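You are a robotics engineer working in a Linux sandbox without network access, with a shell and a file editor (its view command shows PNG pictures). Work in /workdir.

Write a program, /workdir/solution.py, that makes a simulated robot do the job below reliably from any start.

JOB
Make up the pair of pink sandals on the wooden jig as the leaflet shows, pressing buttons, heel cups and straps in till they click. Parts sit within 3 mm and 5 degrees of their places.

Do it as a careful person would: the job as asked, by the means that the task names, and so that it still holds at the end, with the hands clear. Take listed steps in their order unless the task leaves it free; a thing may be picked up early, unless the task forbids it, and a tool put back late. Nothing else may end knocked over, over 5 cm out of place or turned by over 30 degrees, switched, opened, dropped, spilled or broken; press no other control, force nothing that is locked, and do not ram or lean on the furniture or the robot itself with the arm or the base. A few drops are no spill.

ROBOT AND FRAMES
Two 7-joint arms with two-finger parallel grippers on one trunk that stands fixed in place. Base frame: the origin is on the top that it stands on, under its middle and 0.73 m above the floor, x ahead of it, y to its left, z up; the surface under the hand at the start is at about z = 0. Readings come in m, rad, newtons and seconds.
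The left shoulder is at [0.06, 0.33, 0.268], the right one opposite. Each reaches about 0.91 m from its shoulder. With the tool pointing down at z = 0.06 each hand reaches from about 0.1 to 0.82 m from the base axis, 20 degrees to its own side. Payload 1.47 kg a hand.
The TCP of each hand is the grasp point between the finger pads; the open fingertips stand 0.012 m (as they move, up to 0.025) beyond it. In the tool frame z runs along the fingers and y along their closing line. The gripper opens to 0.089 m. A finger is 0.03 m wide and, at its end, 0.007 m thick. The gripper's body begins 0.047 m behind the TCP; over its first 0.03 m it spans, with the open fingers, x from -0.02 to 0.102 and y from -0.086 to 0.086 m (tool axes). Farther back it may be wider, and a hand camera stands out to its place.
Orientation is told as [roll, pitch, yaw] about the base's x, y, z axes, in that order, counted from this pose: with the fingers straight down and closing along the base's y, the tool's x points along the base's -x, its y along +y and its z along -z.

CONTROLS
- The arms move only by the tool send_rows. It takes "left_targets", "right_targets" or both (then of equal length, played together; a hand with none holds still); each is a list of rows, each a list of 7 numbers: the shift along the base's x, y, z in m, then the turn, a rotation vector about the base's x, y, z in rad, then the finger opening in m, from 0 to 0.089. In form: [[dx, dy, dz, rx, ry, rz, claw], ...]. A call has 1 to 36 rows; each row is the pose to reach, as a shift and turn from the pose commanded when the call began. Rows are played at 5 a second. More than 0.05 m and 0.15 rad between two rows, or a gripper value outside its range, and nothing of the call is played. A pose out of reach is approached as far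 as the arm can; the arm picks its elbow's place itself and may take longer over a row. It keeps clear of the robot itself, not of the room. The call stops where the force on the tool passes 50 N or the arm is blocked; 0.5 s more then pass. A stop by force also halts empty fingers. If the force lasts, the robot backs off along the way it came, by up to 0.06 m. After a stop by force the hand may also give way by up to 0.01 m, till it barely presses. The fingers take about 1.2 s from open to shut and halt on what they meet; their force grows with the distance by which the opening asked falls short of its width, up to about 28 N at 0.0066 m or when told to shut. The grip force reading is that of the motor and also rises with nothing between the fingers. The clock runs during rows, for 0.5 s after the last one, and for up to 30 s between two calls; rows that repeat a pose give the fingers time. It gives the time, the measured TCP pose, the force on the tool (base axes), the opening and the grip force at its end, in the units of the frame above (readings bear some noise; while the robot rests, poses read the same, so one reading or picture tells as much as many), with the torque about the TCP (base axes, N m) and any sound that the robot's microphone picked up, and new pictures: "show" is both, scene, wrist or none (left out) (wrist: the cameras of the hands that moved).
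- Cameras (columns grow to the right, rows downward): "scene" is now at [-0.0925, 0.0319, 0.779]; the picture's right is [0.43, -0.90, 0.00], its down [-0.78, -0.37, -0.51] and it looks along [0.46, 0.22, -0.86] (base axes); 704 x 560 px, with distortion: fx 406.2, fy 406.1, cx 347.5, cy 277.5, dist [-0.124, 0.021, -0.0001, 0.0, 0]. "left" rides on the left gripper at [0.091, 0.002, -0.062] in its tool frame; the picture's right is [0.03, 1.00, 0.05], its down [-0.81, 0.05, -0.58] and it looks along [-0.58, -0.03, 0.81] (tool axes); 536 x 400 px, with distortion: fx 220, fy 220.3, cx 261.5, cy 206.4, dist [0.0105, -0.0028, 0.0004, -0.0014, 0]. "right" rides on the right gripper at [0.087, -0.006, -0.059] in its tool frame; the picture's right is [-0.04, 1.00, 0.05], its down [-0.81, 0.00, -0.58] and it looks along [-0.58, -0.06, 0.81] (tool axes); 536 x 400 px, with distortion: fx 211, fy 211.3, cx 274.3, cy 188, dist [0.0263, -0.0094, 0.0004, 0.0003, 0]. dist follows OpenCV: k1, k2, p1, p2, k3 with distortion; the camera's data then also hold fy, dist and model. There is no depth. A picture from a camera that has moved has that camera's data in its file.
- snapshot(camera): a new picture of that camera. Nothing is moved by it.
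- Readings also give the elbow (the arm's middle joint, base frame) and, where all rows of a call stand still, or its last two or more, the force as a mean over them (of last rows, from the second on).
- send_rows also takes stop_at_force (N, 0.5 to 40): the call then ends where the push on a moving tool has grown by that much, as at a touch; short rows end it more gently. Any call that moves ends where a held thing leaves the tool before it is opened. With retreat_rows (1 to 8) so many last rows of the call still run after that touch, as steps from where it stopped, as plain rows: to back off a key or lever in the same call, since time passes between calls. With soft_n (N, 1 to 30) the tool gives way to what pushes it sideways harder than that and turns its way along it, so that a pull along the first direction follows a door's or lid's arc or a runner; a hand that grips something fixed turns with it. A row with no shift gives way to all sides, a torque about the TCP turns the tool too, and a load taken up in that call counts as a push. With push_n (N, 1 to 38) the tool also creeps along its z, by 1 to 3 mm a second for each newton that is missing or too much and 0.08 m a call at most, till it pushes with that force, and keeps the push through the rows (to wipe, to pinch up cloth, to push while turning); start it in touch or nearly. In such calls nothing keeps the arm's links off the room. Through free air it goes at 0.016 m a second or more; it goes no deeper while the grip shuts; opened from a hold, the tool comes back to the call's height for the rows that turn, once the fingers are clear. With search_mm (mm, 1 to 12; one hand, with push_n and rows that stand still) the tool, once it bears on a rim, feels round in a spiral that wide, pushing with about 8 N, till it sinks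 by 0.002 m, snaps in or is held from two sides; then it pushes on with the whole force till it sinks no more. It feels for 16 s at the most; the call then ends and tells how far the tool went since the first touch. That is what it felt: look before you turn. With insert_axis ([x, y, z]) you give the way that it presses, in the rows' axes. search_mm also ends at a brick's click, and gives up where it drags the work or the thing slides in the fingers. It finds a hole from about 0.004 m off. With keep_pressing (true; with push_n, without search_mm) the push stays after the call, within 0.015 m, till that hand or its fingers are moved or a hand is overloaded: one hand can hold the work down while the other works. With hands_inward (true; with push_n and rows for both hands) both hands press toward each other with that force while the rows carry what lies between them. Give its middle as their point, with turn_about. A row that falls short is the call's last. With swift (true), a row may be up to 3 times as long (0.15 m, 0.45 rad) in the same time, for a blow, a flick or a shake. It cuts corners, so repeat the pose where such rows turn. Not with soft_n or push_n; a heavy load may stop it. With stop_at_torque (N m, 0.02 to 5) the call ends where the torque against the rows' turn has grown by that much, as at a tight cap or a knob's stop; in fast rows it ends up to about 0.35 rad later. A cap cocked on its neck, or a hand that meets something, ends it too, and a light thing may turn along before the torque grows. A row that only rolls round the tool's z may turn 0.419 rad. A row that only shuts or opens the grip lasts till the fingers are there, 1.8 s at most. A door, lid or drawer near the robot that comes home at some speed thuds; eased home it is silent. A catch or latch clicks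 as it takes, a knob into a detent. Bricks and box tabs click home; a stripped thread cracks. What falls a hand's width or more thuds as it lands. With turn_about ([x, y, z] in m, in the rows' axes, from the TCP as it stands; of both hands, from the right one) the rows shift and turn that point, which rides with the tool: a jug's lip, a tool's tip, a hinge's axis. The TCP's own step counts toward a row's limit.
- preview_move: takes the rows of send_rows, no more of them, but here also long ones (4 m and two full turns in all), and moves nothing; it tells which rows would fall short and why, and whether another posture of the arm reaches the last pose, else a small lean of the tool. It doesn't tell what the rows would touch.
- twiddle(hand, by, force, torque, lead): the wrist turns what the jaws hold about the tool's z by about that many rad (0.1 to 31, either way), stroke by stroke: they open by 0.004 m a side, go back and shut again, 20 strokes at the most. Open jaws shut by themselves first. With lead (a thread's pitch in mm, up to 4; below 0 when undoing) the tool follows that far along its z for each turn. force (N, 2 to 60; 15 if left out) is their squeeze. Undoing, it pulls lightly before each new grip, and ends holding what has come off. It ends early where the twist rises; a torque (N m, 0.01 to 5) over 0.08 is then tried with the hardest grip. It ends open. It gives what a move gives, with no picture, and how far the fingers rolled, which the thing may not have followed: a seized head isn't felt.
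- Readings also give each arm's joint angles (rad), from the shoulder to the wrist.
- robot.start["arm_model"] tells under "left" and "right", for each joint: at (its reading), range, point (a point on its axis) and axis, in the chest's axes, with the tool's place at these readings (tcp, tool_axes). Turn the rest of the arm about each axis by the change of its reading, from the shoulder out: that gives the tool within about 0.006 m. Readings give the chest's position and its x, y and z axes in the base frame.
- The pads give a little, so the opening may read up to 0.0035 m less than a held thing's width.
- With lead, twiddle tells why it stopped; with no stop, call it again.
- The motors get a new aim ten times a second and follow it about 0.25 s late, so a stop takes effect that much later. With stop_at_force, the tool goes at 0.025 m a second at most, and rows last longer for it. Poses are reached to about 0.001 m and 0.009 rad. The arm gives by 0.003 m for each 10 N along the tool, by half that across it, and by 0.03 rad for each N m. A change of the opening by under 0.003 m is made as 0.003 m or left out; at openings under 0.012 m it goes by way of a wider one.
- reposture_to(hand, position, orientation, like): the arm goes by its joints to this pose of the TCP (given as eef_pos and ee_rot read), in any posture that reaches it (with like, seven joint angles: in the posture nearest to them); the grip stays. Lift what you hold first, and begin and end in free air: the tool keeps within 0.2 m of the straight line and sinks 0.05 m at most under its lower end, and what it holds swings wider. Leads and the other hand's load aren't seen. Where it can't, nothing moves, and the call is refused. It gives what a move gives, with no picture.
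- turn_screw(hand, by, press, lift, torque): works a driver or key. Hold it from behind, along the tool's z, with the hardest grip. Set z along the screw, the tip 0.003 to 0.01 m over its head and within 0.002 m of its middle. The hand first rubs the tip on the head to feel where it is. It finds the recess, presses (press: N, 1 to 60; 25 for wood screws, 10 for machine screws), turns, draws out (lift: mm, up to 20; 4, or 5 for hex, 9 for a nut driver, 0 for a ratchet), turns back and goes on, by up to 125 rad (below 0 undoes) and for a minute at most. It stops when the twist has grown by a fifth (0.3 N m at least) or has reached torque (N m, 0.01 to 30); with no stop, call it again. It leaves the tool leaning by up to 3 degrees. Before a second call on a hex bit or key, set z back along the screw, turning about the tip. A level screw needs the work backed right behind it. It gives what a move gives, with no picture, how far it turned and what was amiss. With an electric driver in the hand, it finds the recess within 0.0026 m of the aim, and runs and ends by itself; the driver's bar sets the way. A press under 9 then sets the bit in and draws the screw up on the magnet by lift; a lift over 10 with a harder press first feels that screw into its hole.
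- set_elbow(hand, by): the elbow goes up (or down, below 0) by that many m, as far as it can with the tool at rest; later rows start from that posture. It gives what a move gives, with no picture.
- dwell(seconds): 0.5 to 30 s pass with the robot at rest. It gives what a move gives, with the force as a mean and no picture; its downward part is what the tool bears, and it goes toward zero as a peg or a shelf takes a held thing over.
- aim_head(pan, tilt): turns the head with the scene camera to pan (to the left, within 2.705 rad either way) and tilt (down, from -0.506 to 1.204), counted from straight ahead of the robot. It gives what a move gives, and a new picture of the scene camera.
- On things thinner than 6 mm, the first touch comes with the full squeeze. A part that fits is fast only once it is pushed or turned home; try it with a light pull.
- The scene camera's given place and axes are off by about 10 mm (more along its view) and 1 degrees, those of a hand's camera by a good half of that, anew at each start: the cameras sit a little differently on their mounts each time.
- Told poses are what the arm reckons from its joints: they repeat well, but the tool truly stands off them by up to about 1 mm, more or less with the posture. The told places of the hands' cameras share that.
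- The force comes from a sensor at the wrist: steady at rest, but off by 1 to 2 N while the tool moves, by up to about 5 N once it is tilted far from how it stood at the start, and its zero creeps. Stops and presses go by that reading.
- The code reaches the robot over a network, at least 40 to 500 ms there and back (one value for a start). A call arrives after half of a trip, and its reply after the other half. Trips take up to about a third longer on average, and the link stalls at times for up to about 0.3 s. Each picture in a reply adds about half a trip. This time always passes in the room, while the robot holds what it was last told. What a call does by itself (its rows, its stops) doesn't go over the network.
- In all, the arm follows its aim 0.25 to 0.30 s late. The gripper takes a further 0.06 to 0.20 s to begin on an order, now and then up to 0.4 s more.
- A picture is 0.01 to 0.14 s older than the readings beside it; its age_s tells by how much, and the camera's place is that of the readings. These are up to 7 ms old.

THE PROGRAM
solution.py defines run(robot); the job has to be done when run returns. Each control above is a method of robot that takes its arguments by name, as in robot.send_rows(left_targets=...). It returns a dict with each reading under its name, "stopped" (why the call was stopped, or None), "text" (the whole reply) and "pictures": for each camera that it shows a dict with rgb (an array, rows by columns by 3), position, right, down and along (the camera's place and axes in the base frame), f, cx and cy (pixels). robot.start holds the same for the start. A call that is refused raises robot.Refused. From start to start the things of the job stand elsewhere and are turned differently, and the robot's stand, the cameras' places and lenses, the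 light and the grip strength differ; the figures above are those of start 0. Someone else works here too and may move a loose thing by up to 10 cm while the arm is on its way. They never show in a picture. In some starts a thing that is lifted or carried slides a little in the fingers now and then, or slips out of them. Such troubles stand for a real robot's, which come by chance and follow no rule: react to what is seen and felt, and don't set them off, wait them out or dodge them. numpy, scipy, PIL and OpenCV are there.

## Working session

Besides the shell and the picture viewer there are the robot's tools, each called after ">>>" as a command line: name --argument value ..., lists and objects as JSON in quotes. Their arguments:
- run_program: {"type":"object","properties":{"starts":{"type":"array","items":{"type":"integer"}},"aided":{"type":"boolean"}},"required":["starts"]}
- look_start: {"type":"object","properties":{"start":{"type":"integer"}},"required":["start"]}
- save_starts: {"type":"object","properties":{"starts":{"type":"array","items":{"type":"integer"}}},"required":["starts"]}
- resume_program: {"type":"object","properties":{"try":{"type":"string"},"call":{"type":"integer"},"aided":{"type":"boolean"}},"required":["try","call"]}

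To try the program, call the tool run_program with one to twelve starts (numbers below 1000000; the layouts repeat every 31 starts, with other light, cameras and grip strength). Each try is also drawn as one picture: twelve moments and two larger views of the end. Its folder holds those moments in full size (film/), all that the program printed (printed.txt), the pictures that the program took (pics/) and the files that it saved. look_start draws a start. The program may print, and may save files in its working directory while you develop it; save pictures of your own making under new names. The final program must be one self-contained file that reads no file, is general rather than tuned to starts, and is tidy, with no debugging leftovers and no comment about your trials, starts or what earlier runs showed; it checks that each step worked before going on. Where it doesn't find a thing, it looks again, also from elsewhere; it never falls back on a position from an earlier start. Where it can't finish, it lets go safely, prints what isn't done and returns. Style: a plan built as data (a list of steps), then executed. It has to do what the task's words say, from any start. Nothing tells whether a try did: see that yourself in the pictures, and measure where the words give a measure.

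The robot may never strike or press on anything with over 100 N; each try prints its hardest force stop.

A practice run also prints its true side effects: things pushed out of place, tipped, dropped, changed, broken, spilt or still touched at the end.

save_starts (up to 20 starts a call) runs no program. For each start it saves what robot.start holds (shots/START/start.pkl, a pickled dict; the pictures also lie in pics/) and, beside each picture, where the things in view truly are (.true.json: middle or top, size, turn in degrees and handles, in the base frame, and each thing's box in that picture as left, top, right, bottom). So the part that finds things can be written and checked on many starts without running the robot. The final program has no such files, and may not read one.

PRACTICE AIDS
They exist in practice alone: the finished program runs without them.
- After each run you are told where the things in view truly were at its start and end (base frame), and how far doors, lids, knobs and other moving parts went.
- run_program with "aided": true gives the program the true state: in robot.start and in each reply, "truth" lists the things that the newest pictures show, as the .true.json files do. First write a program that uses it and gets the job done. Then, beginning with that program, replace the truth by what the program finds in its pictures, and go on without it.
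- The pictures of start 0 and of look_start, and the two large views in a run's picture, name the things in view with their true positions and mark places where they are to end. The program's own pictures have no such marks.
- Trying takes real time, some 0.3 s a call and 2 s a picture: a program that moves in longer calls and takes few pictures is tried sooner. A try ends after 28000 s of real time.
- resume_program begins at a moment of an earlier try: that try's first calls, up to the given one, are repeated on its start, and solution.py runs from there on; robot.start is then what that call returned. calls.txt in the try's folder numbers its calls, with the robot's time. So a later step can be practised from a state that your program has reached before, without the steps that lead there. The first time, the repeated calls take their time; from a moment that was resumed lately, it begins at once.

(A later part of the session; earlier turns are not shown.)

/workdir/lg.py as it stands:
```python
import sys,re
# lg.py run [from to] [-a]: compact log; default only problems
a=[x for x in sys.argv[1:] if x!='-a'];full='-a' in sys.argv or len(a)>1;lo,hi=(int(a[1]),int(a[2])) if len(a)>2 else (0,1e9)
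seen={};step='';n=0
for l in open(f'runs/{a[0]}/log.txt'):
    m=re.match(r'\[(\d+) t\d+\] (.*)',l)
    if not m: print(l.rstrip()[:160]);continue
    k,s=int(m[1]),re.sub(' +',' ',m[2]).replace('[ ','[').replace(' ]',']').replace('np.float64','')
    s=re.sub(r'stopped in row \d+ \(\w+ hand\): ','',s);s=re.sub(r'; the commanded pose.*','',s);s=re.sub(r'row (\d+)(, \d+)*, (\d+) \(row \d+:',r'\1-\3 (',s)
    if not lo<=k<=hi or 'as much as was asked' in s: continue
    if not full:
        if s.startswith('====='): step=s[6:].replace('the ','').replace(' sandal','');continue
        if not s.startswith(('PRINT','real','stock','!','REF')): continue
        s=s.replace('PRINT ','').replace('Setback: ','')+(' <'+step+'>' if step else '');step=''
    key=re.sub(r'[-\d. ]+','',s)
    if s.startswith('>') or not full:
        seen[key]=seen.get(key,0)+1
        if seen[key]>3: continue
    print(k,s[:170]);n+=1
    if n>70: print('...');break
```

```bash
cd /workdir && cat src/70_work.py
```

```text
# ---------------------------------------------------------------- getting about and looking

# Places of a hand from which the whole bench is seen: bearing from the arm's stand (degrees), distance
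# from it (m), the hand's turn against that bearing and its lean (degrees).
LOOKOUTS = {"right": [(50, .38, 320, 15), (15, .32, 250, 30), (20, .34, 170, 25), (30, .38, 100, 30), (25, .3, 35, 15)],
            "left": [(45, .4, 325, 10), (15, .42, 320, 20), (-20, .42, 290, 5), (20, .42, 220, 30),
                     (45, .36, 160, 25), (35, .4, 100, 20), (30, .36, 40, 15)]}
CRUISING_HEIGHT = 0.32
SLIDES = (0, 0, 0), (6, 0, 0), (-6, 0, 0), (0, 0, 6), (12, 0, 0), (-12, 0, 0)  # first guesses, in mm along the tool's axes


def cheapest_path(costs, first, last):
    """The cheapest chain of neighbouring cells from one cell of an array to another."""
    cells = np.argwhere(np.ones_like(costs))
    a, b = KDTree(cells).query_pairs(1.8, output_type="ndarray").T
    steps = norm(cells[a] - cells[b], axis=1) * (costs.flat[a] + costs.flat[b])
    first, *path = (np.ravel_multi_index(cell, costs.shape) for cell in (first, last))
    before = sparse.csgraph.dijkstra(sparse.csr_matrix((steps, (a, b)), (costs.size,) * 2), False, first, True)[1]
    while path[-1] != first:
        path.append(before[path[-1]])
    return tuple(cells[path[::-1]].T)


class Hold:
    """A part in the fingers; grip is the tool's pose in the part's frame."""

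    def __init__(self, arm, part, width):
        self.arm, self.part, self.width = arm, part, width
        self.origin, self.losses = part.pose, arm.losses
        self.grip = self.anchor = inv(part.pose) @ arm.pose

    @property
    def kept(self):
        """Whether the fingers, as far as they can feel, still hold the part."""
        filled = self.part.kind in SQUASHY or abs(self.arm.opening - self.width + MM) < 4 * MM
        return filled and self.arm.losses == self.losses

    def measure(self, view):
        """Finds in the hand's picture how the part sits in the fingers, where it may have slid."""
        def fit(slide, slack):
            guess = view.tool @ frame(np.array(slide) * MM) @ inv(self.anchor)
            return Fit([view], part.shape, guess, scale, (*slack, 0.02 * (part.kind != "button"), 0),
                       axes=view.tool[:3, :3])

        part = self.part
        squash = 1 - self.arm.opening / self.width if part.kind in SQUASHY else 0
        scale = part.scale * (1 - squash * self.anchor[:3, 1] ** 2)
        steady = fit((0, 0, 0), (.0007, .001, .0004, .01, .004))
        slid = max((fit(slide, (.003, .001, .002, .02, .08)) for slide in SLIDES), key=lambda fit: fit.score)
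        moved = gap(slid.pose, steady.pose)
        note("held", part.kind, steady.score, slid.score, gap(inv(view.tool) @ steady.pose, inv(self.anchor)) * 1000)
        if slid.score > max(steady.score + 0.12, FAINT) and norm(moved[:3]) + 0.02 * norm(moved[3:]) > 2 * MM:
            note("! slid", part.kind, steady.score, slid.score, gap(inv(view.tool) @ slid.pose, inv(self.anchor)) * 1000)
            self.anchor, steady = inv(slid.pose) @ view.tool, slid
        self.grip, part.pose = inv(steady.pose) @ view.tool, steady.pose
        self.arm.losses += part.kind in SQUASHY and steady.score < FAINT
        if not self.kept:
            raise Setback(f"the {part.kind} has left the fingers")

    def overhang(self, relief, pose):
        """How far over this pose the part has to stay for the hand to keep off what lies under it."""
        fingers, body = (apply(pose @ self.grip, points) for points in hand_points(self.width))
        return max(relief.sunk(fingers, SNUG), relief.sunk(body, SNUG) + 4 * MM)


class Scout:
    """Takes the hands safely about the bench, and finds things on it."""

    def __init__(self, robot):
        self.robot, self.arms = robot, [Arm(robot, name) for name in ("left", "right")]
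        self.bench = self.hold = self.busy = None
        self.surveys = 0

    def route(self, arm, goal, joints):
        """Legs to the goal: the way of the joints, drawn in and lifted as the things on the bench demand."""
        count = int(max(abs(joints - arm.joints).max() / 0.08, norm(gap(goal, arm.pose)[:3]) / 0.016)) + 3
        curve = np.array([arm.pose] + [arm.chain(q)[0] for q in np.linspace(arm.joints, joints, count)[1:-1]] + [goal])
        if self.bench is None:
            curve[:, 2, 3] = curve[:, 2, 3].clip(CRUISING_HEIGHT - 0.01)
            return [curve]
        part, points = None, np.vstack(hand_points(arm.opening) + hand_points(arm.claw))
        if self.hold:
            part = self.hold.part
            points = np.vstack([points, apply(inv(self.hold.grip), part.shape.skin[::5] * part.scale)])
        pulls, lifts = np.arange(-6, 16) * 0.016, np.arange(20) * 0.016
        poses = np.tile(curve[:, None, None], (1, len(pulls), len(lifts), 1, 1))
        inward = unit((arm.shoulder - poses[..., :3, 3] + 0.1 * poses[..., :3, 2]) * (1, 1, 0))
        poses[..., :3, 3] += inward * pulls[:, None, None] + Z * lifts[:, None]
        swept = points @ poses[:, :, 0, :3, :3].swapaxes(2, 3) + poses[:, :, :1, :3, 3]
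        relief = Relief(self.bench, part)
        wide, near = (relief.sunk(swept, margin)[..., None] - lifts for margin in (WIDE, NEAR))
        costs = np.interp(wide, (-0.035, -0.012, 0.02), (1, 4, 12)) + np.interp(near, (-0.008, 0, 0.1), (0, 100, 900))
        costs += np.interp(arm.intrusion(swept), (-0.05, -0.008, 0.01), (0, 3, 200))[..., None]
        costs += (4 * arm.strain(poses)).clip(0, 300)
        path = cheapest_path(costs, (0, 6, 0), (count - 1, 6, 0))
        return np.split(poses[path], np.flatnonzero(wide[path][:-1] > -0.015) + 1)

    def follow(self, arm, goal, joints):
        """Takes the route to the goal if the arm can follow it; tells whether it could."""
        if joints is None:
            return False
        legs = self.route(arm, goal, joints)
        if not arm.can_follow(*legs):
            return False
        if not arm.move(*legs, pace=0.03 if self.hold else 0.045):
            raise Setback(arm.stopped)
        return True

    def travel(self, arm, goal):
        """Brings a hand to the goal; where that takes another posture, the arm changes it high over the bench."""
        joints = arm.posture(goal)
        if joints is None:
            raise Setback(f"a pose is beyond the {arm.name} arm's reach")
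        if not self.follow(arm, goal, joints):
            here, there = (arm.aloft(pose, CRUISING_HEIGHT + 0.02) for pose in (arm.pose, goal))
            posture = arm.solve(there, joints)
            if posture is None or not self.follow(arm, here, arm.solve(here, arm.joints)):
                raise Setback(f"the {arm.name} arm finds no way up")
            arm.swing(there, posture)
            if not self.follow(arm, goal, joints):
                raise Setback(f"the {arm.name} arm finds no way down")

    def park(self, arm):
        """Takes a hand up and aside, but no farther from the jig than the other hand needs."""
        side = np.sign(arm.shoulder[1])
        aside = 0.75 - side * (arm.shoulder - self.bench.jig.middle)[1] if self.bench else 0
        roll = (bearing(-arm.pose[:3, 0]) - bearing(arm.pose[:3, 3] - arm.shoulder)) / DEG % 360
        heading = side * np.interp(aside, (0, 0.26), (0, 45))
        self.travel(arm, arm.lookout(heading, 0.36, np.clip(roll, 50, 310), 0, CRUISING_HEIGHT))

    def go(self, arm, goal):
        """Brings a hand to the goal, with the other one out of the way."""
        if self.busy is not arm:
            self.park(self.arms[arm is self.arms[0]])
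            self.busy = arm
        self.travel(arm, goal)

    def look_at(self, place, distance, count):
        """Pictures of a place from different sides."""
        relief, hand, options, views = Relief(self.bench), np.vstack(hand_points(WIDE_OPEN)), [], []
        for arm, yaw, lean in itertools.product(self.arms, np.arange(0, 360, 30) * DEG, np.array([35, 15, -10]) * DEG):
            tool = arm.facing(place, distance, yaw, lean)
            eye = apply(tool, arm.mount[:3, 3])
            clear = relief.sunk(apply(tool, hand), WIDE) < -0.02 and arm.intrusion(apply(tool, hand)) < -0.04
            if clear and arm.strain(tool) < 0.55 and relief.sunk(np.linspace(eye, place, 30)[:20], NEAR) < 0:
                options.append((arm, tool, unit(eye - place)))
        while options and len(views) < count:
            efforts = [arm.strain(tool) + 0.3 * norm(gap(tool, arm.pose)) + 0.7 * (arm is not self.busy) + tool[2, 2]
                       for arm, tool, _ in options]
            arm, tool, side = options.pop(np.argmin(efforts))
            try:
                self.go(arm, tool)
            except Setback:
                continue
            arm.move(claw=WIDE_OPEN)
            views.append(arm.look())
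            options = [option for option in options if option[2] @ side < np.cos(30 * DEG)]
        return views

    def survey(self):
        """Looks over the whole bench, calibrates the cameras and takes stock."""
        views, aside = [], (0, 12, -12)[self.surveys % 3]
        self.surveys += 1
        for arm in self.arms[::-1]:
            for heading, *rest in LOOKOUTS[arm.name]:
                self.go(arm, arm.lookout(heading + aside, *rest, CRUISING_HEIGHT))
                arm.move(claw=WIDE_OPEN)
                views.append(arm.look())
        self.take_in(views)
        places = [part.middle for part in self.bench.parts if part.kind in UPPERS or part.score < 0.65]
        places = np.array(places + [self.bench.jig.middle])
        while len(places):
            near = norm(places - places[places[:, 1].argmax()], axis=1) < 0.16
            views += self.look_at(places[near].mean(0), 0.23, 2)
            places = places[~near]
        self.take_in(views)

    def take_in(self, views):
        spots = calibrate(self.arms, views)
        fitted = [part for part in self.bench.parts if part.seat] if self.bench else []
        bench = Bench(self.bench.jig if fitted else find_jig(views, *WORK_AREA, spots), fitted)
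        bench.take_stock(views, *WORK_AREA)
        bench.chart(views, spots, self.arms)
        self.bench = bench
        note("stock", bench.table, bench.scale * 175, bench.missing, [(p.kind, round(p.score, 2)) for p in bench.parts if p.score < .6])

    def seek(self, part, place):
        """Looks for a part that isn't where it was thought to be, first around the given place."""
        if part in self.bench.parts:
            self.bench.parts.remove(part)
        place, views = np.r_[place[:2], self.bench.table + 0.015], []
        for distance, reach in ((0.22, 0.2), (0.34, 0.4)):
            views += self.look_at(place, distance, 3)
            if len(views) > 1:
                self.bench.take_stock(views, place[:2] - reach, place[:2] + reach)
            if (part.kind, part.side) not in self.bench.missing:
                return


# ---------------------------------------------------------------- the work

Seat = namedtuple("Seat", "kind sandal base place")  # the place is in mm, in the frame of the base

SQUASHY = {"outsole": 8 * MM, "footbed": 6 * MM}  # how far the soft soles are squeezed
LEADS = {"outsole": PIN_HEIGHT, "midsole": 28, "footbed": 15.3, "button": 6.5, **dict.fromkeys(UPPERS, TAB_DEPTH)}
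# The offsets, in mm, at which a part is offered to its seat till it goes in.
FEELERS = (0, 0), (-0.9, 0), (0.9, 0), (0, 0.9), (0, -0.9), (-2, 0), (2, 0)
# How each snapping part is pressed: the fingers' opening and the spot between their tips, in mm.
PRESSES = {"button": (0, (0, 0, 9.7)), "heel cup": (34, (13, 0, 31.8)),
           **{kind: (0, (0, 0, strap["top"])) for kind, strap in STRAPS.items()}}


class Maker(Scout):
    """Fits the parts."""

    def __init__(self, robot):
        super().__init__(robot)
        self.mishaps = []

    def base(self, seat):
        return next(part for part in self.bench.parts + [self.bench.jig]
                    if part.kind == seat.base and part.side in (0, seat.sandal))

    def pose_of(self, seat):
        return self.base(seat).pose @ frame(np.multiply(seat.place, (1, seat.sandal, 1)) * MM * self.bench.scale)

    def misfit(self, part, seat):
        """How far the farthest point of a part is from where it belongs on the seat."""
        points = part.shape.solid * part.scale
        return min(norm(apply(pose, points) - apply(self.pose_of(seat), points), axis=1).max()
                   for pose in twins(part, part.pose, 15))

    def choose(self, seat):
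        """A loose part for the seat: one that lies on the jig, or else the one farthest toward its side."""
        for last in (False, True):
            loose = [part for part in self.bench.parts
                     if part.kind == seat.kind and part.side in (0, seat.sandal) and not part.seat]
            if loose:
                return max(loose, key=lambda part: (self.bench.on_jig(part), part.middle[1] * seat.sandal))
            if not last:
                self.survey()
        raise Setback(f"no loose {seat.kind} is to be seen")

    def place(self, seat):
        """Brings a part onto its seat."""
        part = self.choose(seat)
        for _ in range(5):
            if self.misfit(part, seat) < 3 * MM:
                part.seat = seat
                return
            transfer = Planner(self.bench, self.arms, part, self.mishaps).transfer(self.pose_of(seat))
            if transfer is None:
                self.seek(part, part.middle)
                raise Setback(f"the fingers have no room at the {part.kind}")
            note("transfer", part.kind, transfer.arm.name, transfer.final, transfer.cost, part.middle, transfer.target[:3, 3], transfer.width,
                 np.arccos(-(transfer.pose @ transfer.grip)[2, 2]) / DEG, np.arccos(-(transfer.target @ transfer.grip)[2, 2] * .9999999) / DEG)
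            self.mishaps.append((transfer.arm, transfer.pose @ transfer.grip))
            self.pick(part, transfer)
            self.mishaps.pop()
            if transfer.final:
                self.insert(seat, inv(self.pose_of(seat)) @ transfer.target)
                return
            self.set_down(transfer.target)
        raise Setback(f"the {part.kind} didn't come to lie as needed")

    def verify(self, arm, part, least, slack=1):
        """Checks in a new picture that the part is about where it is thought to be, and measures it."""
        if not self.bench.confirm([arm.look()], part, least, slack):
            self.seek(part, part.middle)
            raise Setback(f"the {part.kind} wasn't where it was expected")

    def pick(self, part, transfer):
        arm, part.pose = transfer.arm, transfer.pose
        arm.claw = min(transfer.width + 0.03, WIDE_OPEN) if transfer.width > 0.021 else WIDE_OPEN
        self.go(arm, raised(part.pose @ transfer.grip, HOVER))
        self.verify(arm, part, LIKELY)
        tool = part.pose @ transfer.grip
        if not arm.can_follow(tool):
            raise Setback(f"the {arm.name} arm can't get down to the {part.kind}")
        arm.move(claw=transfer.width + 2 * PLAY)
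        arm.move(raised(tool, HOVER), raised(tool, 0.02), pace=0.02)
        arm.move(tool, pace=0.005, stop_at_force=6)
        note("down", gap(arm.pose, tool) * 1000, arm.force)
        if norm(gap(arm.pose, tool)[:3]) > 3 * MM:
            raise Setback(f"the fingers met something beside the {part.kind}")
        arm.move(claw=transfer.width - SQUASHY.get(part.kind, 8 * MM))
        arm.move()
        note("grip", transfer.width * 1000, arm.opening * 1000, arm.force)
        hold = Hold(arm, part, transfer.width)
        if not hold.kept:
            raise Setback(f"the fingers didn't close on the {part.kind}")
        self.hold = hold
        self.carry(raised(arm.pose, 0.012), pace=0.006)
        self.carry(raised(tool, 0.035))
        self.hold.measure(arm.look())

    def carry(self, *legs, pace=0.015):
        if not self.hold.arm.move(*legs, pace=pace):
            raise Setback(self.hold.arm.stopped)

    def release(self):
        """Opens the fingers, lifts them off and notes where the part was left."""
        hold, arm, self.hold = self.hold, self.hold.arm, None
        hold.part.pose = arm.pose @ inv(hold.grip)
        arm.move(arm.pose)
        arm.move(claw=hold.width + 2 * PLAY)
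        arm.move(raised(arm.pose, 0.012), raised(arm.pose, 0.05), pace=0.012, rest=1)

    def set_down(self, pose):
        """Puts the held part down on the bare top in this pose."""
        hold, arm = self.hold, self.hold.arm
        self.go(arm, raised(pose @ hold.grip, 0.035))
        hold.measure(arm.look())
        tool, lowest = pose @ hold.grip, max(hold.overhang(Relief(self.bench, hold.part), pose), -2 * MM)
        self.carry(raised(tool, lowest + 0.009))
        arm.move(raised(tool, lowest), pace=0.0015, stop_at_force=3)
        note("set", lowest * 1000, gap(arm.pose, tool) * 1000, arm.force)
        self.release()
        hold.part.pose = pose
        self.verify(arm, hold.part, LIKELY)

    def insert(self, seat, twist):
        """Lowers the held part onto the seat; twist is its pose against the seat's own."""
        hold, arm, part, base = self.hold, self.hold.arm, self.hold.part, self.base(seat)
        lead, clicks = LEADS[part.kind] * MM * part.scale, arm.clicks
        depth = -MM if part.kind in SOLES else 1.5 * MM

        def tool(height, aside=(0, 0)):
            return raised(self.pose_of(seat) @ frame(np.r_[aside, 0] * MM) @ twist @ hold.grip, height)

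        self.go(arm, tool(0.05, (0, -80 * seat.sandal)) if part.kind in SOLES else tool(lead + 0.025))
        view = arm.look()
        hold.measure(view)
        if not self.bench.confirm([view], base, FAINT):
            raise Setback(f"the {base.kind} isn't to be seen where it was")
        relief = Relief(self.bench, part)
        for aside in FEELERS:
            self.carry(at_height(tool(0), max(arm.pose[2, 3], tool(lead + 0.004)[2, 3])), tool(lead + 0.004))
            hold.measure(arm.look())
            lowest = max(depth, hold.overhang(relief, self.pose_of(seat) @ twist))
            if lowest > lead - 3.5 * MM:
                raise Setback(f"the {part.kind} has slid too deep between the fingers")
            arm.settle(tool(lead + 0.002, aside))
            arm.shift(Z * (tool(lowest)[2, 3] - arm.pose[2, 3]), pace=0.003, stop_at_force=7)
            note("in" if arm.pose[2, 3] < tool(lowest + 2.2 * MM)[2, 3] else "! in", part.kind, lowest * 1000, gap(arm.pose, tool(0)) * 1000, arm.force)
            if arm.pose[2, 3] < tool(lowest + 2.2 * MM)[2, 3] or not hold.kept:
                break
        else:
            raise Setback(f"the {part.kind} didn't go onto its seat")
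        self.release()
        part.clicked = arm.clicks > clicks
        self.verify(arm, part, FAINT, 3)
        note("seated", self.misfit(part, seat) * 1000, gap(part.pose, self.pose_of(seat) @ twist) * 1000)
        if self.misfit(part, seat) > (3 if part.kind in SOLES else 5) * MM:
            self.seek(part, part.middle)
            raise Setback(f"the {part.kind} doesn't sit on its seat")
        part.seat = seat

    def press(self, seat):
        """Presses the part on the seat with the fingertips, harder and harder, till it clicks."""
        part, (opening, spot) = self.bench.on(seat), PRESSES[seat.kind]
        opening, spot = opening * MM * part.scale, np.array(spot) * MM * part.scale
        options = [(arm, pose @ frame(spot + Z * fingertip(opening), rot(Z * yaw) @ DOWN))
                   for arm in self.arms for pose in twins(part, self.pose_of(seat)) for yaw in (0, np.pi)]
        arm, touch = min(options, key=lambda option: norm(gap(option[1], option[0].pose)) + option[0].strain(option[1]))
        arm.claw = opening
        self.go(arm, raised(touch, 0.015))
        arm.move(claw=opening, rest=2)
        arm.settle(raised(touch, 0.005))
        zero, clicks, inward = arm.force, arm.clicks, unit((arm.shoulder - touch[:3, 3]) * (1, 1, 0))
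        arm.shift(-Z * 0.006, pace=0.003)
        for force in (10, 17, 24, 30, 35, 39, 43):
            note("press", gap(arm.pose, touch)[:3] * 1000, arm.force - zero)
            if arm.clicks > clicks:
                break
            push = np.clip(force - (arm.force - zero)[2], 0, 10) * GIVE
            drift = (gap(arm.pose, touch)[:3] - 0.5 * GIVE * (arm.force - zero)) * (1, 1, 0)
            arm.shift(push * (0.5 * inward - Z) - 0.7 * drift, pace=0.0015)
        part.clicked = arm.clicks > clicks
        if not arm.move(raised(touch, 0.002), raised(touch, 0.02), pace=0.008):
            arm.move(raised(touch, 0.02), pace=0.008)
        if not part.clicked:
            self.seek(part, part.middle)
            raise Setback(f"the {part.kind} didn't click")
        part.pose = min(twins(part, self.pose_of(seat)), key=lambda pose: norm(pose - part.pose))

    def recover(self):
        """Frees the hands after a setback: a part still held is put back, a lost one is looked for."""
        hold, arm = self.hold, self.busy
        if hold is None:
            if arm and arm.pose[2, 3] < 0.07:
                arm.move(claw=max(arm.claw, arm.opening + 2 * PLAY * (arm.claw < arm.opening - 2 * MM)))
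                arm.move(raised(arm.pose, 0.05), pace=0.015)
            return
        try:
            if hold.kept:
                self.set_down(hold.origin)
        finally:
            if self.hold:
                if hold.kept:
                    arm.move(at_height(arm.pose, self.bench.table + 0.03), pace=0.004, stop_at_force=3)
                self.release()
                self.seek(hold.part, hold.part.middle)
```

```bash
cd /workdir && cat src/90_run.py dev/rec.py dev/full.py dev/again.py dev/replay.py dev/data.py rp.py rps.py; ls runs; du -sh runs; df -h /workdir | tail -1
```

```text
# ---------------------------------------------------------------- the plan

Step = namedtuple("Step", "action seat")

# The leaflet, picture by picture: what goes on what, and where on the left sandal.
LEAFLET = [("outsole", "jig", [(0, SANDAL_OFFSET)]),
           ("midsole", "outsole", [(0, 0)]),
           ("footbed", "midsole", [(0, 0)]),
           ("button", "footbed", DOWELS),
           ("heel cup", "footbed", DOWELS[:1]),
           ("buckle strap", "footbed", [STRAPS["buckle strap"]["at"]]),
           ("flower strap", "footbed", [STRAPS["flower strap"]["at"]])]
PLAN = [Step(action, Seat(kind, sandal, base, (*place, THICKNESS[base])))
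        for kind, base, places in LEAFLET for sandal in SIDES for place in places
        for action in (["place"] if kind in SOLES else ["place", "press"])]
ATTEMPTS = 10


def describe(step):
    return f"{step.action} the {step.seat.kind} of the {'left' if step.seat.sandal == LEFT else 'right'} sandal"


def open_steps(bench):
    """The steps of the plan that are still to do."""
    parts = {part.seat: part for part in bench.parts} if bench else {}
    return [step for step in PLAN if step.seat not in parts or (step.action == "press" and not parts[step.seat].clicked)]


def run(robot):
    maker, attempts = Maker(robot), Counter()

    def attempt(action, *arguments):
        try:
            action(*arguments)
        except (Setback, robot.Refused) as setback:
            print(f"Setback: {setback}")
            return False
        return True

    while (steps := open_steps(maker.bench)) and attempts[steps[0]] < ATTEMPTS:
        attempts[steps[0]] += 1
        note("=====", describe(steps[0]))
        if maker.bench is None:
            attempt(maker.survey)
        elif not attempt(getattr(maker, steps[0].action), steps[0].seat):
            attempt(maker.recover)
    for arm in maker.arms:
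        attempt(maker.park, arm)
    print("Not done: " + "; ".join(map(describe, steps)) if steps else "Both sandals are made up.")
import pickle, time, traceback
np.set_printoptions(suppress=True, precision=2, linewidth=200)
LOG = open('log.txt', 'w')
def log(*a):
    print(f'[{Rec.n} t{Rec.t:.0f}]', *a, file=LOG, flush=True)
class Rec:
    n = 0; t = 0
    def __init__(s, r):
        s.r = r; s.start = r.start; s.Refused = r.Refused; s.f = open('rec.pkl', 'wb'); pickle.dump(('start', {}, dict(r.start)), s.f); Rec.truth = r.start.get('truth'); Rec.last = r.start
    def __getattr__(s, name):
        def call(**kw):
            try: r = getattr(s.r, name)(**kw)
            except s.r.Refused as e:
                pickle.dump((name, kw, str(e)), s.f); log('REFUSED', name, str(e)); raise
            Rec.n += 1; Rec.t = r.get('t', Rec.t); pickle.dump((name, kw, dict(r)), s.f); s.f.flush()
            if r.get('pictures'): Rec.truth = r.get('truth')
            if 't' in r:
                Rec.last = r
                extra = [l for l in r['text'].split('\n') if not l.startswith(('t:', 'left_', 'right_', 'chest', 'head', 'stops so', 'left joints', 'right joints'))]
                if extra: log('  >', ' | '.join(extra)[:260])
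            elif name == 'preview_move' and 'short' in r['text']: log('  >', r['text'][:200])
            return r
        return call
def note(*a, part=None, pose=None):
    a = [round(float(x), 3) if isinstance(x, (float, np.floating)) else x for x in a]
    if part is not None and Rec.truth:
        m = apply(pose, part.shape.middle * part.scale); K = [k for k in Rec.truth if part.kind in k['name']]
        if K: k = min(K, key=lambda k: norm(k['centre'] - m)); a += ['vs truth', (m - k['centre']) * 1000, k['tilt']]
    log(*a)
_print, _run = print, run
def print(*a, **k):
    if k: return _print(*a, **k)
    log('PRINT', *a)
    if not str(a[0]).startswith(('Setback', '  ')): _print(str(a[0])[:100])
def run(robot):
    t = time.time()
    try: _run(Rec(robot))
    except Exception: log(traceback.format_exc()); raise
    finally: log('real', time.time() - t, 'cpu', time.process_time())
import pickle,os,sys,time,numpy as np
from rp import load
np.set_printoptions(suppress=True,precision=2,linewidth=200)
class Done(BaseException): pass
class Fake:
    class Refused(Exception): pass
    def __init__(s,run,upto=1e9): s.R=load(run);s.start=s.R[0][2];s.i=0;s.n=0;s.upto=upto;s.truth=None
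    def __getattr__(s,name):
        def call(**kw):
            s.i+=1
            if s.i>=len(s.R) or s.n>=s.upto: raise Done
            nm,_,r=s.R[s.i]
            if nm!=name: print('DIVERGED at',s.n,nm,name);raise Done
            if isinstance(r,str): raise s.Refused(r)
            s.n+=1
            if r.get('pictures'): s.truth=r.get('truth')
            return r
        return call
def again(run,hook=None,upto=1e9,src=None):
    """replays; returns (globals, maker, fake)"""
    s=open(src or f'runs/{run}/solution.py').read().split('\n\nimport pickle, time, traceback')[0]
    g=sys.modules['__main__'].__dict__;keep=g.get('note');exec(s,g);g['note']=keep or (lambda *a,**k:None);F=Fake(run,upto);M=[]
    init=g['Maker'].__init__
    def i2(self,r): init(self,r);M.append(self)
    g['Maker'].__init__=i2
    if hook: hook(F)
    try: g['run'](F)
    except Done: pass
    return M[0],F
import pickle,sys,glob,time
from rp import load
for f in sorted(glob.glob('src/*.py')): exec(open(f).read())
np.set_printoptions(suppress=True,precision=2,linewidth=200)
def replay(run,ncal):
    R=load(run)
    class Rb: start=R[0][2]
    arms={n:Arm(Rb,n) for n in('left','right')};V={}
    for n,(name,kw,r) in enumerate(R):
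        if 't' in r:
            for a in arms.values(): a.read(r)
        if name=='snapshot' and kw['camera'] in arms: V[n]=View(arms[kw['camera']],r['pictures'][kw['camera']]);V[n].truth=r.get('truth');V[n].n=n
    cloud=calibrate(list(arms.values()),list(V.values())[:ncal])
    for v in V.values(): v.update()
    return R,arms,V,cloud
def overlay(V,shape,pose,scale,size=400,screens=()):
    out=[]
    for v in V:
        u=v.project(apply(pose,shape.points*scale)).clip([0,0],[536,400]);c=(u.min(0)+u.max(0))/2;r=np.ptp(u,axis=0).max()/2+6;k=size/2/r
        M=np.array([[k,0,size/2-k*c[0]],[0,k,size/2-k*c[1]]]);im=cv2.warpAffine(v.raw[...,::-1].copy(),M,(size,size),flags=cv2.INTER_CUBIC)
        for q in contours([v],shape,pose,scale,2,screens):
            for p,sg in zip(q.pixels,q.signed): cv2.circle(im,tuple(np.round((M@np.r_[p,1])*8).astype(int)),8,(0,255,0) if sg else (255,255,0),-1,cv2.LINE_AA,3)
        out.append(im)
    return out
def sheet(ims,f='v/a.png',cols=4):
    ims=ims+[ims[0]*0]*(-len(ims)%cols);cv2.imwrite(f,np.vstack([np.hstack(ims[i:i+cols]) for i in range(0,len(ims),cols)]))
exec(open('dev/replay.py').read())
import os
def survey(run,n=13):
    """views, calibrated (cached calibration)"""
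    R=load(run)
    class Rb: start=R[0][2]
    arms={k:Arm(Rb,k) for k in('left','right')};V=[];T={}
    for i,(name,kw,r) in enumerate(R):
        if 't' in r:
            for a in arms.values(): a.read(r)
        for t in r.get('truth') or []: T.setdefault((t['name'],tuple(np.round(t['centre'],2))),t)
        if name=='snapshot' and kw['camera'] in arms:
            V.append(View(arms[kw['camera']],r['pictures'][kw['camera']]));V[-1].n=i
            if len(V)==n: break
    f=f'runs/{run}/cal{n}.pkl'
    if not os.path.exists(f):
        cloud=calibrate(list(arms.values()),V);pickle.dump((cloud,[(a.mount,a.joint_errors) for a in arms.values()]),open(f,'wb'))
    cloud,S=pickle.load(open(f,'rb'))
    for a,s in zip(arms.values(),S): a.mount,a.joint_errors=s;balance_colours(a,V)
    for v in V: v.update()
    return list(arms.values()),V,cloud,[t for t in T.values() if 'leaflet' not in t['name']]
RUNS=[f'013_start{s}' for s in (34,39,43,56,57,61)]
import pickle,sys,cv2,numpy as np
def load(run):
    out=[];f=open(f'runs/{run}/rec.pkl','rb')
    while True:
        try: r=pickle.load(f)
        except Exception: break
        if not isinstance(r[2],str): out.append(r)
    return out
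if __name__=='__main__':
    # rp.py run cols scale calls...
    R=load(sys.argv[1]);cols=int(sys.argv[2]);sc=float(sys.argv[3]);ims=[]
    for n in map(int,sys.argv[4:]):
        while not R[n][2].get('pictures'): n-=1
        im=list(R[n][2]['pictures'].values())[0]['rgb'][...,::-1].copy();im=cv2.resize(im,(int(536*sc),int(400*sc)),interpolation=cv2.INTER_CUBIC if sc>1 else cv2.INTER_AREA)
        cv2.putText(im,str(n),(4,16),0,.55,(0,255,255),2);ims.append(im)
    ims+=[ims[0]*0]*(-len(ims)%cols);cv2.imwrite('v/a.png',np.vstack([np.hstack(ims[i:i+cols]) for i in range(0,len(ims),cols)]))
import sys,cv2,numpy as np
from rp import load
# rps.py cols scale run:n,n,n run:n ...
cols,sc=int(sys.argv[1]),float(sys.argv[2]);ims=[]
for a in sys.argv[3:]:
    run,ns=a.split(':');R=[x for x in load(run) if not isinstance(x[2],str)]
    for n in map(int,ns.split(',')):
        while R[n][0]!='snapshot': n+=1
        im=cv2.resize(R[n][2]['pictures'][R[n][1]['camera']]['rgb'][...,::-1],(int(536*sc),int(400*sc)),interpolation=cv2.INTER_AREA);cv2.putText(im,f'{run[9:]}:{n}',(2,14),0,.5,(0,255,255),2);ims.append(im)
ims+=[ims[0]*0]*(-len(ims)%cols);cv2.imwrite('v/a.png',np.vstack([np.hstack(ims[i:i+cols]) for i in range(0,len(ims),cols)]))
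002_start1
004_start0
005_start1
005_start14
005_start28
006_start27
007_start27
008_start58
009_start89
010_start89
011_start58
013_start34
013_start39
013_start43
013_start56
013_start57
013_start61
014_start34
014_start56
015_start34
016_start34
016_start56
017_start27
017_start34
017_start39
017_start43
017_start56
017_start61
018_start61
019_start43
020_start61
021_start43
2.1G	runs
/dev/vda        252G  3.9G   78G   5% /
```

```bash
cd /workdir && for r in 56 34 39 27 61 43; do echo "== $r"; python lg.py 017_start$r | cut -c1-150 | head -40; done; ls runs/017_start56; ls runs/017_start56/film | head -20
```

```text
== 56
53 stock -0.008 162.793 Counter() [('button', (0.59)), ('buckle strap', (0.59)), ('buckle strap', (0.53))] <place outsole of left>
100 stock -0.009 162.645 Counter() [('buckle strap', (0.57))]
266 ! in footbed -1.0 [0.17 -0.06 12.5 -2.35 -1.72 0.1] [-0.3 -0.4 -0.2] <place footbed of left>
361 ! in button 1.5 [-0.17 0.53 4.52 -3.78 2.06 0.49] [-0.2 -0.2 1.] <place button of left>
395 ! slid button 0.704 0.93 [-2.8 -0.35 1.56 -1.64 -10.58 0.] <place button of right>
430 ! slid button 0.679 0.87 [-2.25 -0.02 1.24 -3.43 -66.04 0.] <place button of right>
469 the button didn't click <press button of right>
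484 ! slid button 0.49 0.947 [-3.19 0.01 1.89 5.05 29.2 0.] <place button of right>
518 the button didn't click <press button of right>
569 ! slid heel cup 0.609 0.744 [-1.89 -0.07 4.35 -4.27 1.75 -4.32] <place heel cup of left>
592 ! slid heel cup 0.511 0.734 [-2.57 -0.09 1.53 -1.77 -18.82 -6.92]
595 ! slid heel cup 0.522 0.716 [1.54 0.09 -1.69 5.42 27.86 0.62]
602 ! in heel cup 1.5 [0.37 -0.41 7.26 7.44 -1.13 0.01] [-0.3 -0.3 1.1]
629 the fingers met something beside the heel cup <place heel cup of right>
638 the fingers met something beside the heel cup <place heel cup of right>
649 the fingers didn't close on the heel cup <place heel cup of right>
804 ! slid buckle strap 0.527 0.66 [-1.87 -0.22 1.24 -5.33 -34.5 3.29] <place buckle strap of right>
973 Both sandals are made up. <press flower strap of right>
973 real 1775.960065126419 cpu 111.293627111
== 34
52 stock -0.004 175.433 Counter({('outsole', -1): 1}) [('heel cup', (0.59))] <place outsole of left>
92 stock -0.003 175.084 Counter() []
102 the held thing left the tool <place outsole of left>
158 the outsole has left the fingers <place outsole of right>
238 stock -0.004 175.084 Counter() [('heel cup', (0.59))] <place outsole of right>
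278 stock -0.004 175.084 Counter() []
290 ! slid outsole 0.23 0.681 [-0.9 0.64 2.26 -8.68 -122.86 4.95]
293 ! slid outsole 0.334 0.667 [0.41 0.08 2.18 -2.32 -55.51 15.38]
412 ! slid button 0.7 0.888 [-1.42 -0.14 1.13 0.27 -50.68 -0.] <place button of left>
520 ! slid button 0.732 0.868 [-1.42 -0.09 1.65 -1.35 -44.54 0.] <place button of right>
635 ! slid heel cup 0.675 0.796 [-2.31 -0.44 4.59 -1.75 11.17 -5.75] <place heel cup of left>
640 ! slid heel cup 0.624 0.761 [1.28 0.08 -1.45 -1.35 30.05 9.65]
682 ! in heel cup 1.5 [0.65 0.06 5.59 3.39 0.84 0.81] [-0.3 -0.1 0.1] <place heel cup of right>
947 the held thing left the tool <place flower strap of right>
1022 Both sandals are made up. <press flower strap of right>
1022 real 1461.9323482513428 cpu 151.630929255
== 39
52 stock -0.001 182.45 Counter() [] <place outsole of left>
88 stock 0.0 182.253 Counter() [('buckle strap', (0.59))]
202 ! in midsole -1.0 [-0.23 -0.56 26.46 -1.72 0.64 2.44] [-0.1 -0.5 0.1] <place midsole of right>
209 ! in midsole -1.0 [0.24 -0.14 26.66 -1.76 1.76 -0.84] [-0.1 -0.3 -0.4]
211 ! slid midsole 0.296 0.63 [0.86 0.82 -1.66 -7.98 55.15 10.07]
213 ! in midsole -1.0 [1.03 -0.19 26.83 -4.03 -1.82 -1.24] [-0.2 -0.3 0.]
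270 ! in footbed -1.0 [1.23 -0.17 12.47 2.42 -3.38 0.76] [-0.3 -0.1 -0.2] <place footbed of right>
513 ! slid buckle strap 0.315 0.563 [0.81 0.35 1.35 -12.18 -55.97 0.97] <place buckle strap of left>
783 Both sandals are made up. <press flower strap of right>
783 real 1168.9979152679443 cpu 91.905329253
== 27
52 stock -0.003 178.061 Counter() [('buckle strap', (0.59)), ('heel cup', (0.58))] <place outsole of left>
85 stock -0.005 178.586 Counter() [('buckle strap', (0.58)), ('buckle strap', (0.53))]
99 the held thing left the tool <place outsole of left>
179 stock -0.005 178.586 Counter({('outsole', 1): 1}) [('heel cup', (0.6)), ('buckle strap', (0.59))] <place outsole of left>
212 stock -0.006 178.432 Counter({('outsole', 1): 1}) [('buckle strap', (0.6)), ('button', (0.59)), ('buckle strap', (0.55))]
212 no loose outsole is to be seen
265 stock -0.006 178.994 Counter() [('buckle strap', (0.53))] <place outsole of left>
298 stock -0.006 178.718 Counter({('outsole', 1): 1}) [('buckle strap', (0.56)), ('buckle strap', (0.47))]
298 no loose outsole is to be seen
351 stock -0.005 178.414 Counter() [('heel cup', (0.58)), ('buckle strap', (0.53))] <place outsole of left>
383 stock -0.006 178.343 Counter({('outsole', 1): 1}) [('buckle strap', (0.59)), ('buckle strap', (0.54))]
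383 no loose outsole is to be seen
436 stock -0.006 178.837 Counter({('outsole', 1): 1}) [('heel cup', (0.59)), ('button', (0.59))] <place outsole of left>
469 stock -0.005 178.248 Counter({('outsole', 1): 1}) [('button', (0.6)), ('buckle strap', (0.59)), ('buckle strap', (0.59))]
522 stock -0.006 178.933 Counter() [('heel cup', (0.6)), ('buckle strap', (0.53))] <place outsole of left>
555 stock -0.005 178.399 Counter({('outsole', 1): 1}) [('buckle strap', (0.56)), ('buckle strap', (0.56))]
608 stock -0.005 178.399 Counter() [('button', (0.6)), ('buckle strap', (0.54))] <place outsole of left>
693 stock -0.005 178.855 Counter({('outsole', 1): 1}) [('heel cup', (0.59)), ('button', (0.59))] <place outsole of left>
778 stock -0.005 178.962 Counter() [('buckle strap', (0.52))] <place outsole of left>
815 Not done: place the outsole of the left sandal; place the outsole of the right sandal; place the midsole of the left sandal; place the midsole of 
815 real 1462.5428531169891 cpu 449.931443103
== 61
52 stock -0.007 183.265 Counter() [('buckle strap', (0.57))] <place outsole of left>
104 stock -0.009 183.648 Counter() [('buckle strap', (0.6))]
119 the outsole wasn't where it was expected <place outsole of left>
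233 ! in midsole -1.0 [0.45 -0.19 27.17 1.49 1.89 0.51] [-0.2 -0.2 -0.8] <place midsole of left>
289 ! in footbed -1.0 [0.41 -0.05 12.2 2.78 -2.51 -0.87] [-0.1 -0.4 -0.7] <place footbed of left>
294 ! in footbed 1.812 [-1.17 1.29 8.52 6.18 -0.01 2.14] [-1.1 -0.4 0.3]
296 ! slid footbed 0.209 0.355 [0.39 -1.49 -4.53 5.03 55.09 15.93]
301 ! in footbed 1.535 [1.13 -0.1 8.61 3.34 -1.72 1.51] [-0.4 -0.4 -0.9]
303 the footbed has left the fingers
382 stock -0.009 183.648 Counter() [('button', (0.59))] <place footbed of left>
438 stock -0.009 183.648 Counter({('footbed', 1): 1}) []
438 no loose footbed is to be seen
491 stock -0.009 183.648 Counter() [('heel cup', (0.6)), ('buckle strap', (0.56))] <place footbed of left>
548 stock -0.009 183.648 Counter({('footbed', 1): 1}) []
548 no loose footbed is to be seen
601 stock -0.009 183.648 Counter() [('heel cup', (0.57)), ('buckle strap', (0.56))] <place footbed of left>
657 stock -0.009 183.648 Counter({('footbed', 1): 1}) [('buckle strap', (0.6))]
657 no loose footbed is to be seen
710 stock -0.009 183.648 Counter() [('heel cup', (0.59))] <place footbed of left>
762 stock -0.009 183.648 Counter({('footbed', 1): 1}) []
815 stock -0.009 183.648 Counter() [('buckle strap', (0.55))] <place footbed of left>
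868 stock -0.009 183.648 Counter({('footbed', 1): 1}) [('buckle strap', (0.6))]
921 stock -0.009 183.648 Counter() [('buckle strap', (0.58)), ('heel cup', (0.58))] <place footbed of left>
1026 stock -0.009 183.648 Counter() [('flower strap', (0.59))] <place footbed of left>
1131 stock -0.009 183.648 Counter() [('heel cup', (0.59)), ('buckle strap', (0.56))] <place footbed of left>
1237 stock -0.009 183.648 Counter() [('buckle strap', (0.59))] <place footbed of left>
1293 Not done: place the footbed of the left sandal; place the footbed of the right sandal; place the button of the left sandal; press the button of t
1293 real 2221.7082085609436 cpu 523.592419502
== 43
53 stock -0.009 170.263 Counter() [] <place outsole of left>
99 stock -0.009 170.002 Counter() []
509 ! slid heel cup 0.5 0.802 [-1.97 0.51 0.85 -3.97 -25.6 3.46] <place heel cup of left>
519 ! in heel cup 1.5 [-0.62 -0.71 6.96 -1.35 2.28 0.48] [0.2 0.1 0.7]
526 ! in heel cup 1.5 [-1.56 -0.35 6.74 0.09 -5.81 1.43] [0.1 0. 1.]
533 ! in heel cup 1.5 [0.39 0.09 6.76 7.75 2.93 -8.52] [0.2 0. 1.]
540 ! slid heel cup 0.447 0.809 [0.92 -0.03 -0.47 0.45 35.91 -0.18]
556 the heel cup didn't go onto its seat
614 the fingers didn't close on the heel cup <place heel cup of right>
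623 the fingers met something beside the heel cup <place heel cup of right>
816 the buckle strap wasn't where it was expected <place buckle strap of right>
866 stock -0.01 170.002 Counter() [('buckle strap', (0.44))] <place buckle strap of right>
903 stock -0.01 170.002 Counter({('buckle strap', 0): 1}) []
903 no loose buckle strap is to be seen
953 stock -0.01 170.002 Counter({('buckle strap', 0): 1}) [('flower strap', (0.56))] <place buckle strap of right>
974 stock -0.01 170.002 Counter({('buckle strap', 0): 1}) []
974 no loose buckle strap is to be seen
1027 stock -0.01 170.002 Counter({('buckle strap', 0): 1}) [] <place buckle strap of right>
1051 stock -0.01 170.002 Counter({('buckle strap', 0): 1}) []
1051 no loose buckle strap is to be seen
1101 stock -0.01 170.002 Counter() [('buckle strap', (0.44))] <place buckle strap of right>
1188 stock -0.01 170.002 Counter({('buckle strap', 0): 1}) [('flower strap', (0.58))] <place buckle strap of right>
1262 stock -0.01 170.002 Counter({('buckle strap', 0): 1}) [] <place buckle strap of right>
1336 stock -0.01 170.002 Counter() [('buckle strap', (0.45))] <place buckle strap of right>
1423 stock -0.01 170.002 Counter({('buckle strap', 0): 1}) [('flower strap', (0.58))] <place buckle strap of right>
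1447 stock -0.01 170.002 Counter() [('buckle strap', (0.48))]
1476 the buckle strap wasn't where it was expected
1569 Not done: place the buckle strap of the right sandal; press the buckle strap of the right sandal; place the flower strap of the left sandal; pres
1569 real 2583.7384452819824 cpu 420.174654128
calls.txt
film
film.png
log.txt
pics
printed.txt
rec.pkl
solution.py
00_0s.png
01_39s.png
02_104s.png
03_153s.png
04_277s.png
05_383s.png
06_587s.png
07_803s.png
08_988s.png
09_1159s.png
10_1430s.png
11_1588s.png
```

View /workdir/start0/pics/000_scene.png

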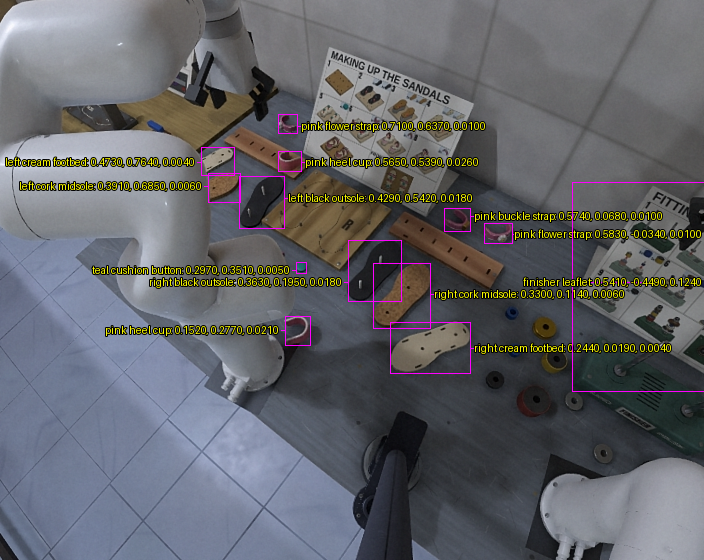

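```bash
cd /workdir && python lg.py 017_start56 420 560 | cut -c1-150
```

```text
421 confirm button 0.855 35 [0.9 -1.05 -0.04 0.5 0.66 -0.] vs truth [1.16 -0.75 0.35] 0
425 down [-0.24 -0.04 -0. -1.82 1.7 -1.68] [-0.2 -0.2 0.4]
427 grip 21.376 21.2 [-0.1 -0.2 0.5]
430 held button 0.679 0.87 [-0.18 -0.04 -0.17 0.05 -0.54 -0.]
430 ! slid button 0.679 0.87 [-2.25 -0.02 1.24 -3.43 -66.04 0.]
433 held button 0.74 0.965 [-0.25 -0.33 0.07 -0.16 0.66 -0.]
433 confirm footbed 0.859 306 [-0.61 -0.15 -0.36 0.05 -0.1 0.16] vs truth [0.51 0.07 0.03] 0
435 held button 0.752 0.824 [0.09 0.05 0.1 0.26 0.29 0.]
440 in button 1.5 [-0.44 -0.85 3.26 0.26 2.9 3.17] [0. -0.4 0.6]
444 confirm button 0.767 37 [1.8 -1.72 -0.77 2.82 -0.51 -0.] vs truth [0.22 2.13 -0.81] 22
444 seated 3.891 [1.23 -2.58 2.5 3.08 2.38 3.17]
444 ===== press the button of the right sandal
449 press [0.95 -1.41 4.22] [-0.3 1.1 8.7]
450 press [0.25 -0.91 3.92] [1.1 -1.7 8.2]
451 press [-0.05 -1.22 3.72] [0.9 -1.7 13.1]
452 press [-0.15 -0.91 3.52] [1.7 -4.4 18.9]
453 press [-0.25 -0.72 3.32] [1.5 -2.8 25.8]
454 press [0.05 -1.01 3.22] [1.7 -3.6 30.4]
455 press [-0.35 -1.22 3.12] [1.5 -4. 35.2]
469 PRINT Setback: the button didn't click
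469 ===== place the button of the right sandal
469 transfer button left True 1.258 [0.4 -0.08 0.04] [0.39 -0.07 0.03] 0.021 20.211 0.326
472 confirm button 0.516 40 [-0.25 0.21 -0.11 -0.22 -0.07 0.] vs truth [0.58 -0.08 0.41] 17
476 down [-0.13 -0.26 0.2 -4.02 -0.63 2.03] [-0.5 0. 0.6]
478 grip 21.376 21.2 [-0.5 -0.1 0.8]
481 held button 0.697 0.79 [-0.64 0.51 -0.09 0.12 0.46 -0.]
484 held button 0.49 0.947 [-0.5 -0.21 -0.13 -0.88 0.15 -0.]
484 ! slid button 0.49 0.947 [-3.19 0.01 1.89 5.05 29.2 0.]
484 confirm footbed 0.84 353 [-0.15 0.17 -0.07 0.09 -0.02 0.37] vs truth [0.36 0.24 -0.04] 0
486 held button 0.918 0.925 [0.22 0.14 0.05 0.07 -0.14 -0.]
488 in button 1.5 [0.53 -0.1 3.08 -2.88 -2.96 -3.58] [-0.8 0.5 3.4]
492 confirm button 0.813 39 [1.25 -2.71 -0.78 4.61 1.42 -0.] vs truth [-0.32 1.99 -1.08] 22
492 seated 4.221 [1.87 -2.9 2.3 1.72 -1.53 -3.59]
492 ===== press the button of the right sandal
498 press [1.3 -1.39 4.49] [-0.9 1.3 8.4]
499 press [1.1 -0.99 4.09] [0.6 -0.3 8.2]
500 press [0.8 -0.89 3.99] [2.2 -1.2 11.9]
501 press [0.1 -0.69 3.59] [2.6 -2.2 18.8]
502 press [-0.4 -0.39 3.49] [2.3 -2.8 24.9]
503 press [-0.9 -0.49 3.59] [1.7 -2.1 30.4]
504 press [-1. -0.59 3.49] [0.5 -1.9 37.8]
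518 PRINT Setback: the button didn't click
518 ===== place the button of the right sandal
518 transfer button left True 1.283 [0.4 -0.07 0.04] [0.39 -0.07 0.03] 0.021 17.997 0.322
521 confirm button 0.504 40 [-0.03 -0.02 -0.06 0.23 -0.08 0.] vs truth [0.37 0.17 0.63] 18
525 down [-0.14 0.25 0.31 -0.61 -0.53 -1.43] [-0.3 0. 0.7]
527 grip 21.376 21.6 [-0.3 -0.1 0.7]
530 held button 0.748 0.816 [-1.13 -0.2 -0.29 0.89 0.38 0.]
533 held button 0.656 0.7 [-0.84 -0.65 -0.27 1.38 0.17 0.]
533 confirm footbed 0.838 358 [-0.04 0.16 0.17 0.13 -0.05 0.46] vs truth [0.32 -0.6 0.13] 0
535 held button 0.779 0.797 [-0.64 -0.37 -0.23 1.17 -0.01 0.]
540 in button 1.5 [-0.29 0.27 2.32 -4.68 2.04 0.87] [-1.1 0.2 2.1]
544 confirm button 0.709 39 [0.04 0.04 -1.01 -7.66 -5.52 -0.] vs truth [0.47 0.31 0.11] 0
544 seated 1.508 [-0.3 0.19 1.32 -12.35 -3.47 0.85]
544 ===== press the button of the right sandal
549 press [0.34 -0.15 1.22] [-0.6 2. 4.6]
550 press [0.24 -0.15 1.12] [0. 1.4 7.5]
551 press [0.14 -0.06 0.92] [0.1 0.8 13.8]
552 press [-0.46 0.24 0.52] [1.4 0.3 19.6]
553  > heard: snap
553 press [-0.26 0.55 -0.38] [0.9 0.9 25.4]
554 ===== place the heel cup of the left sandal
554 transfer heel cup right False 3.335 [0.1 0.17 0.01] [0.2 0.02 -0.] 0.042 30.577 30.0
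560 confirm heel cup 0.635 137 [-0.05 -0.23 -0.01 0.33 -1.08 -5.34] vs truth [0.58 -0.49 1.1] 0
```

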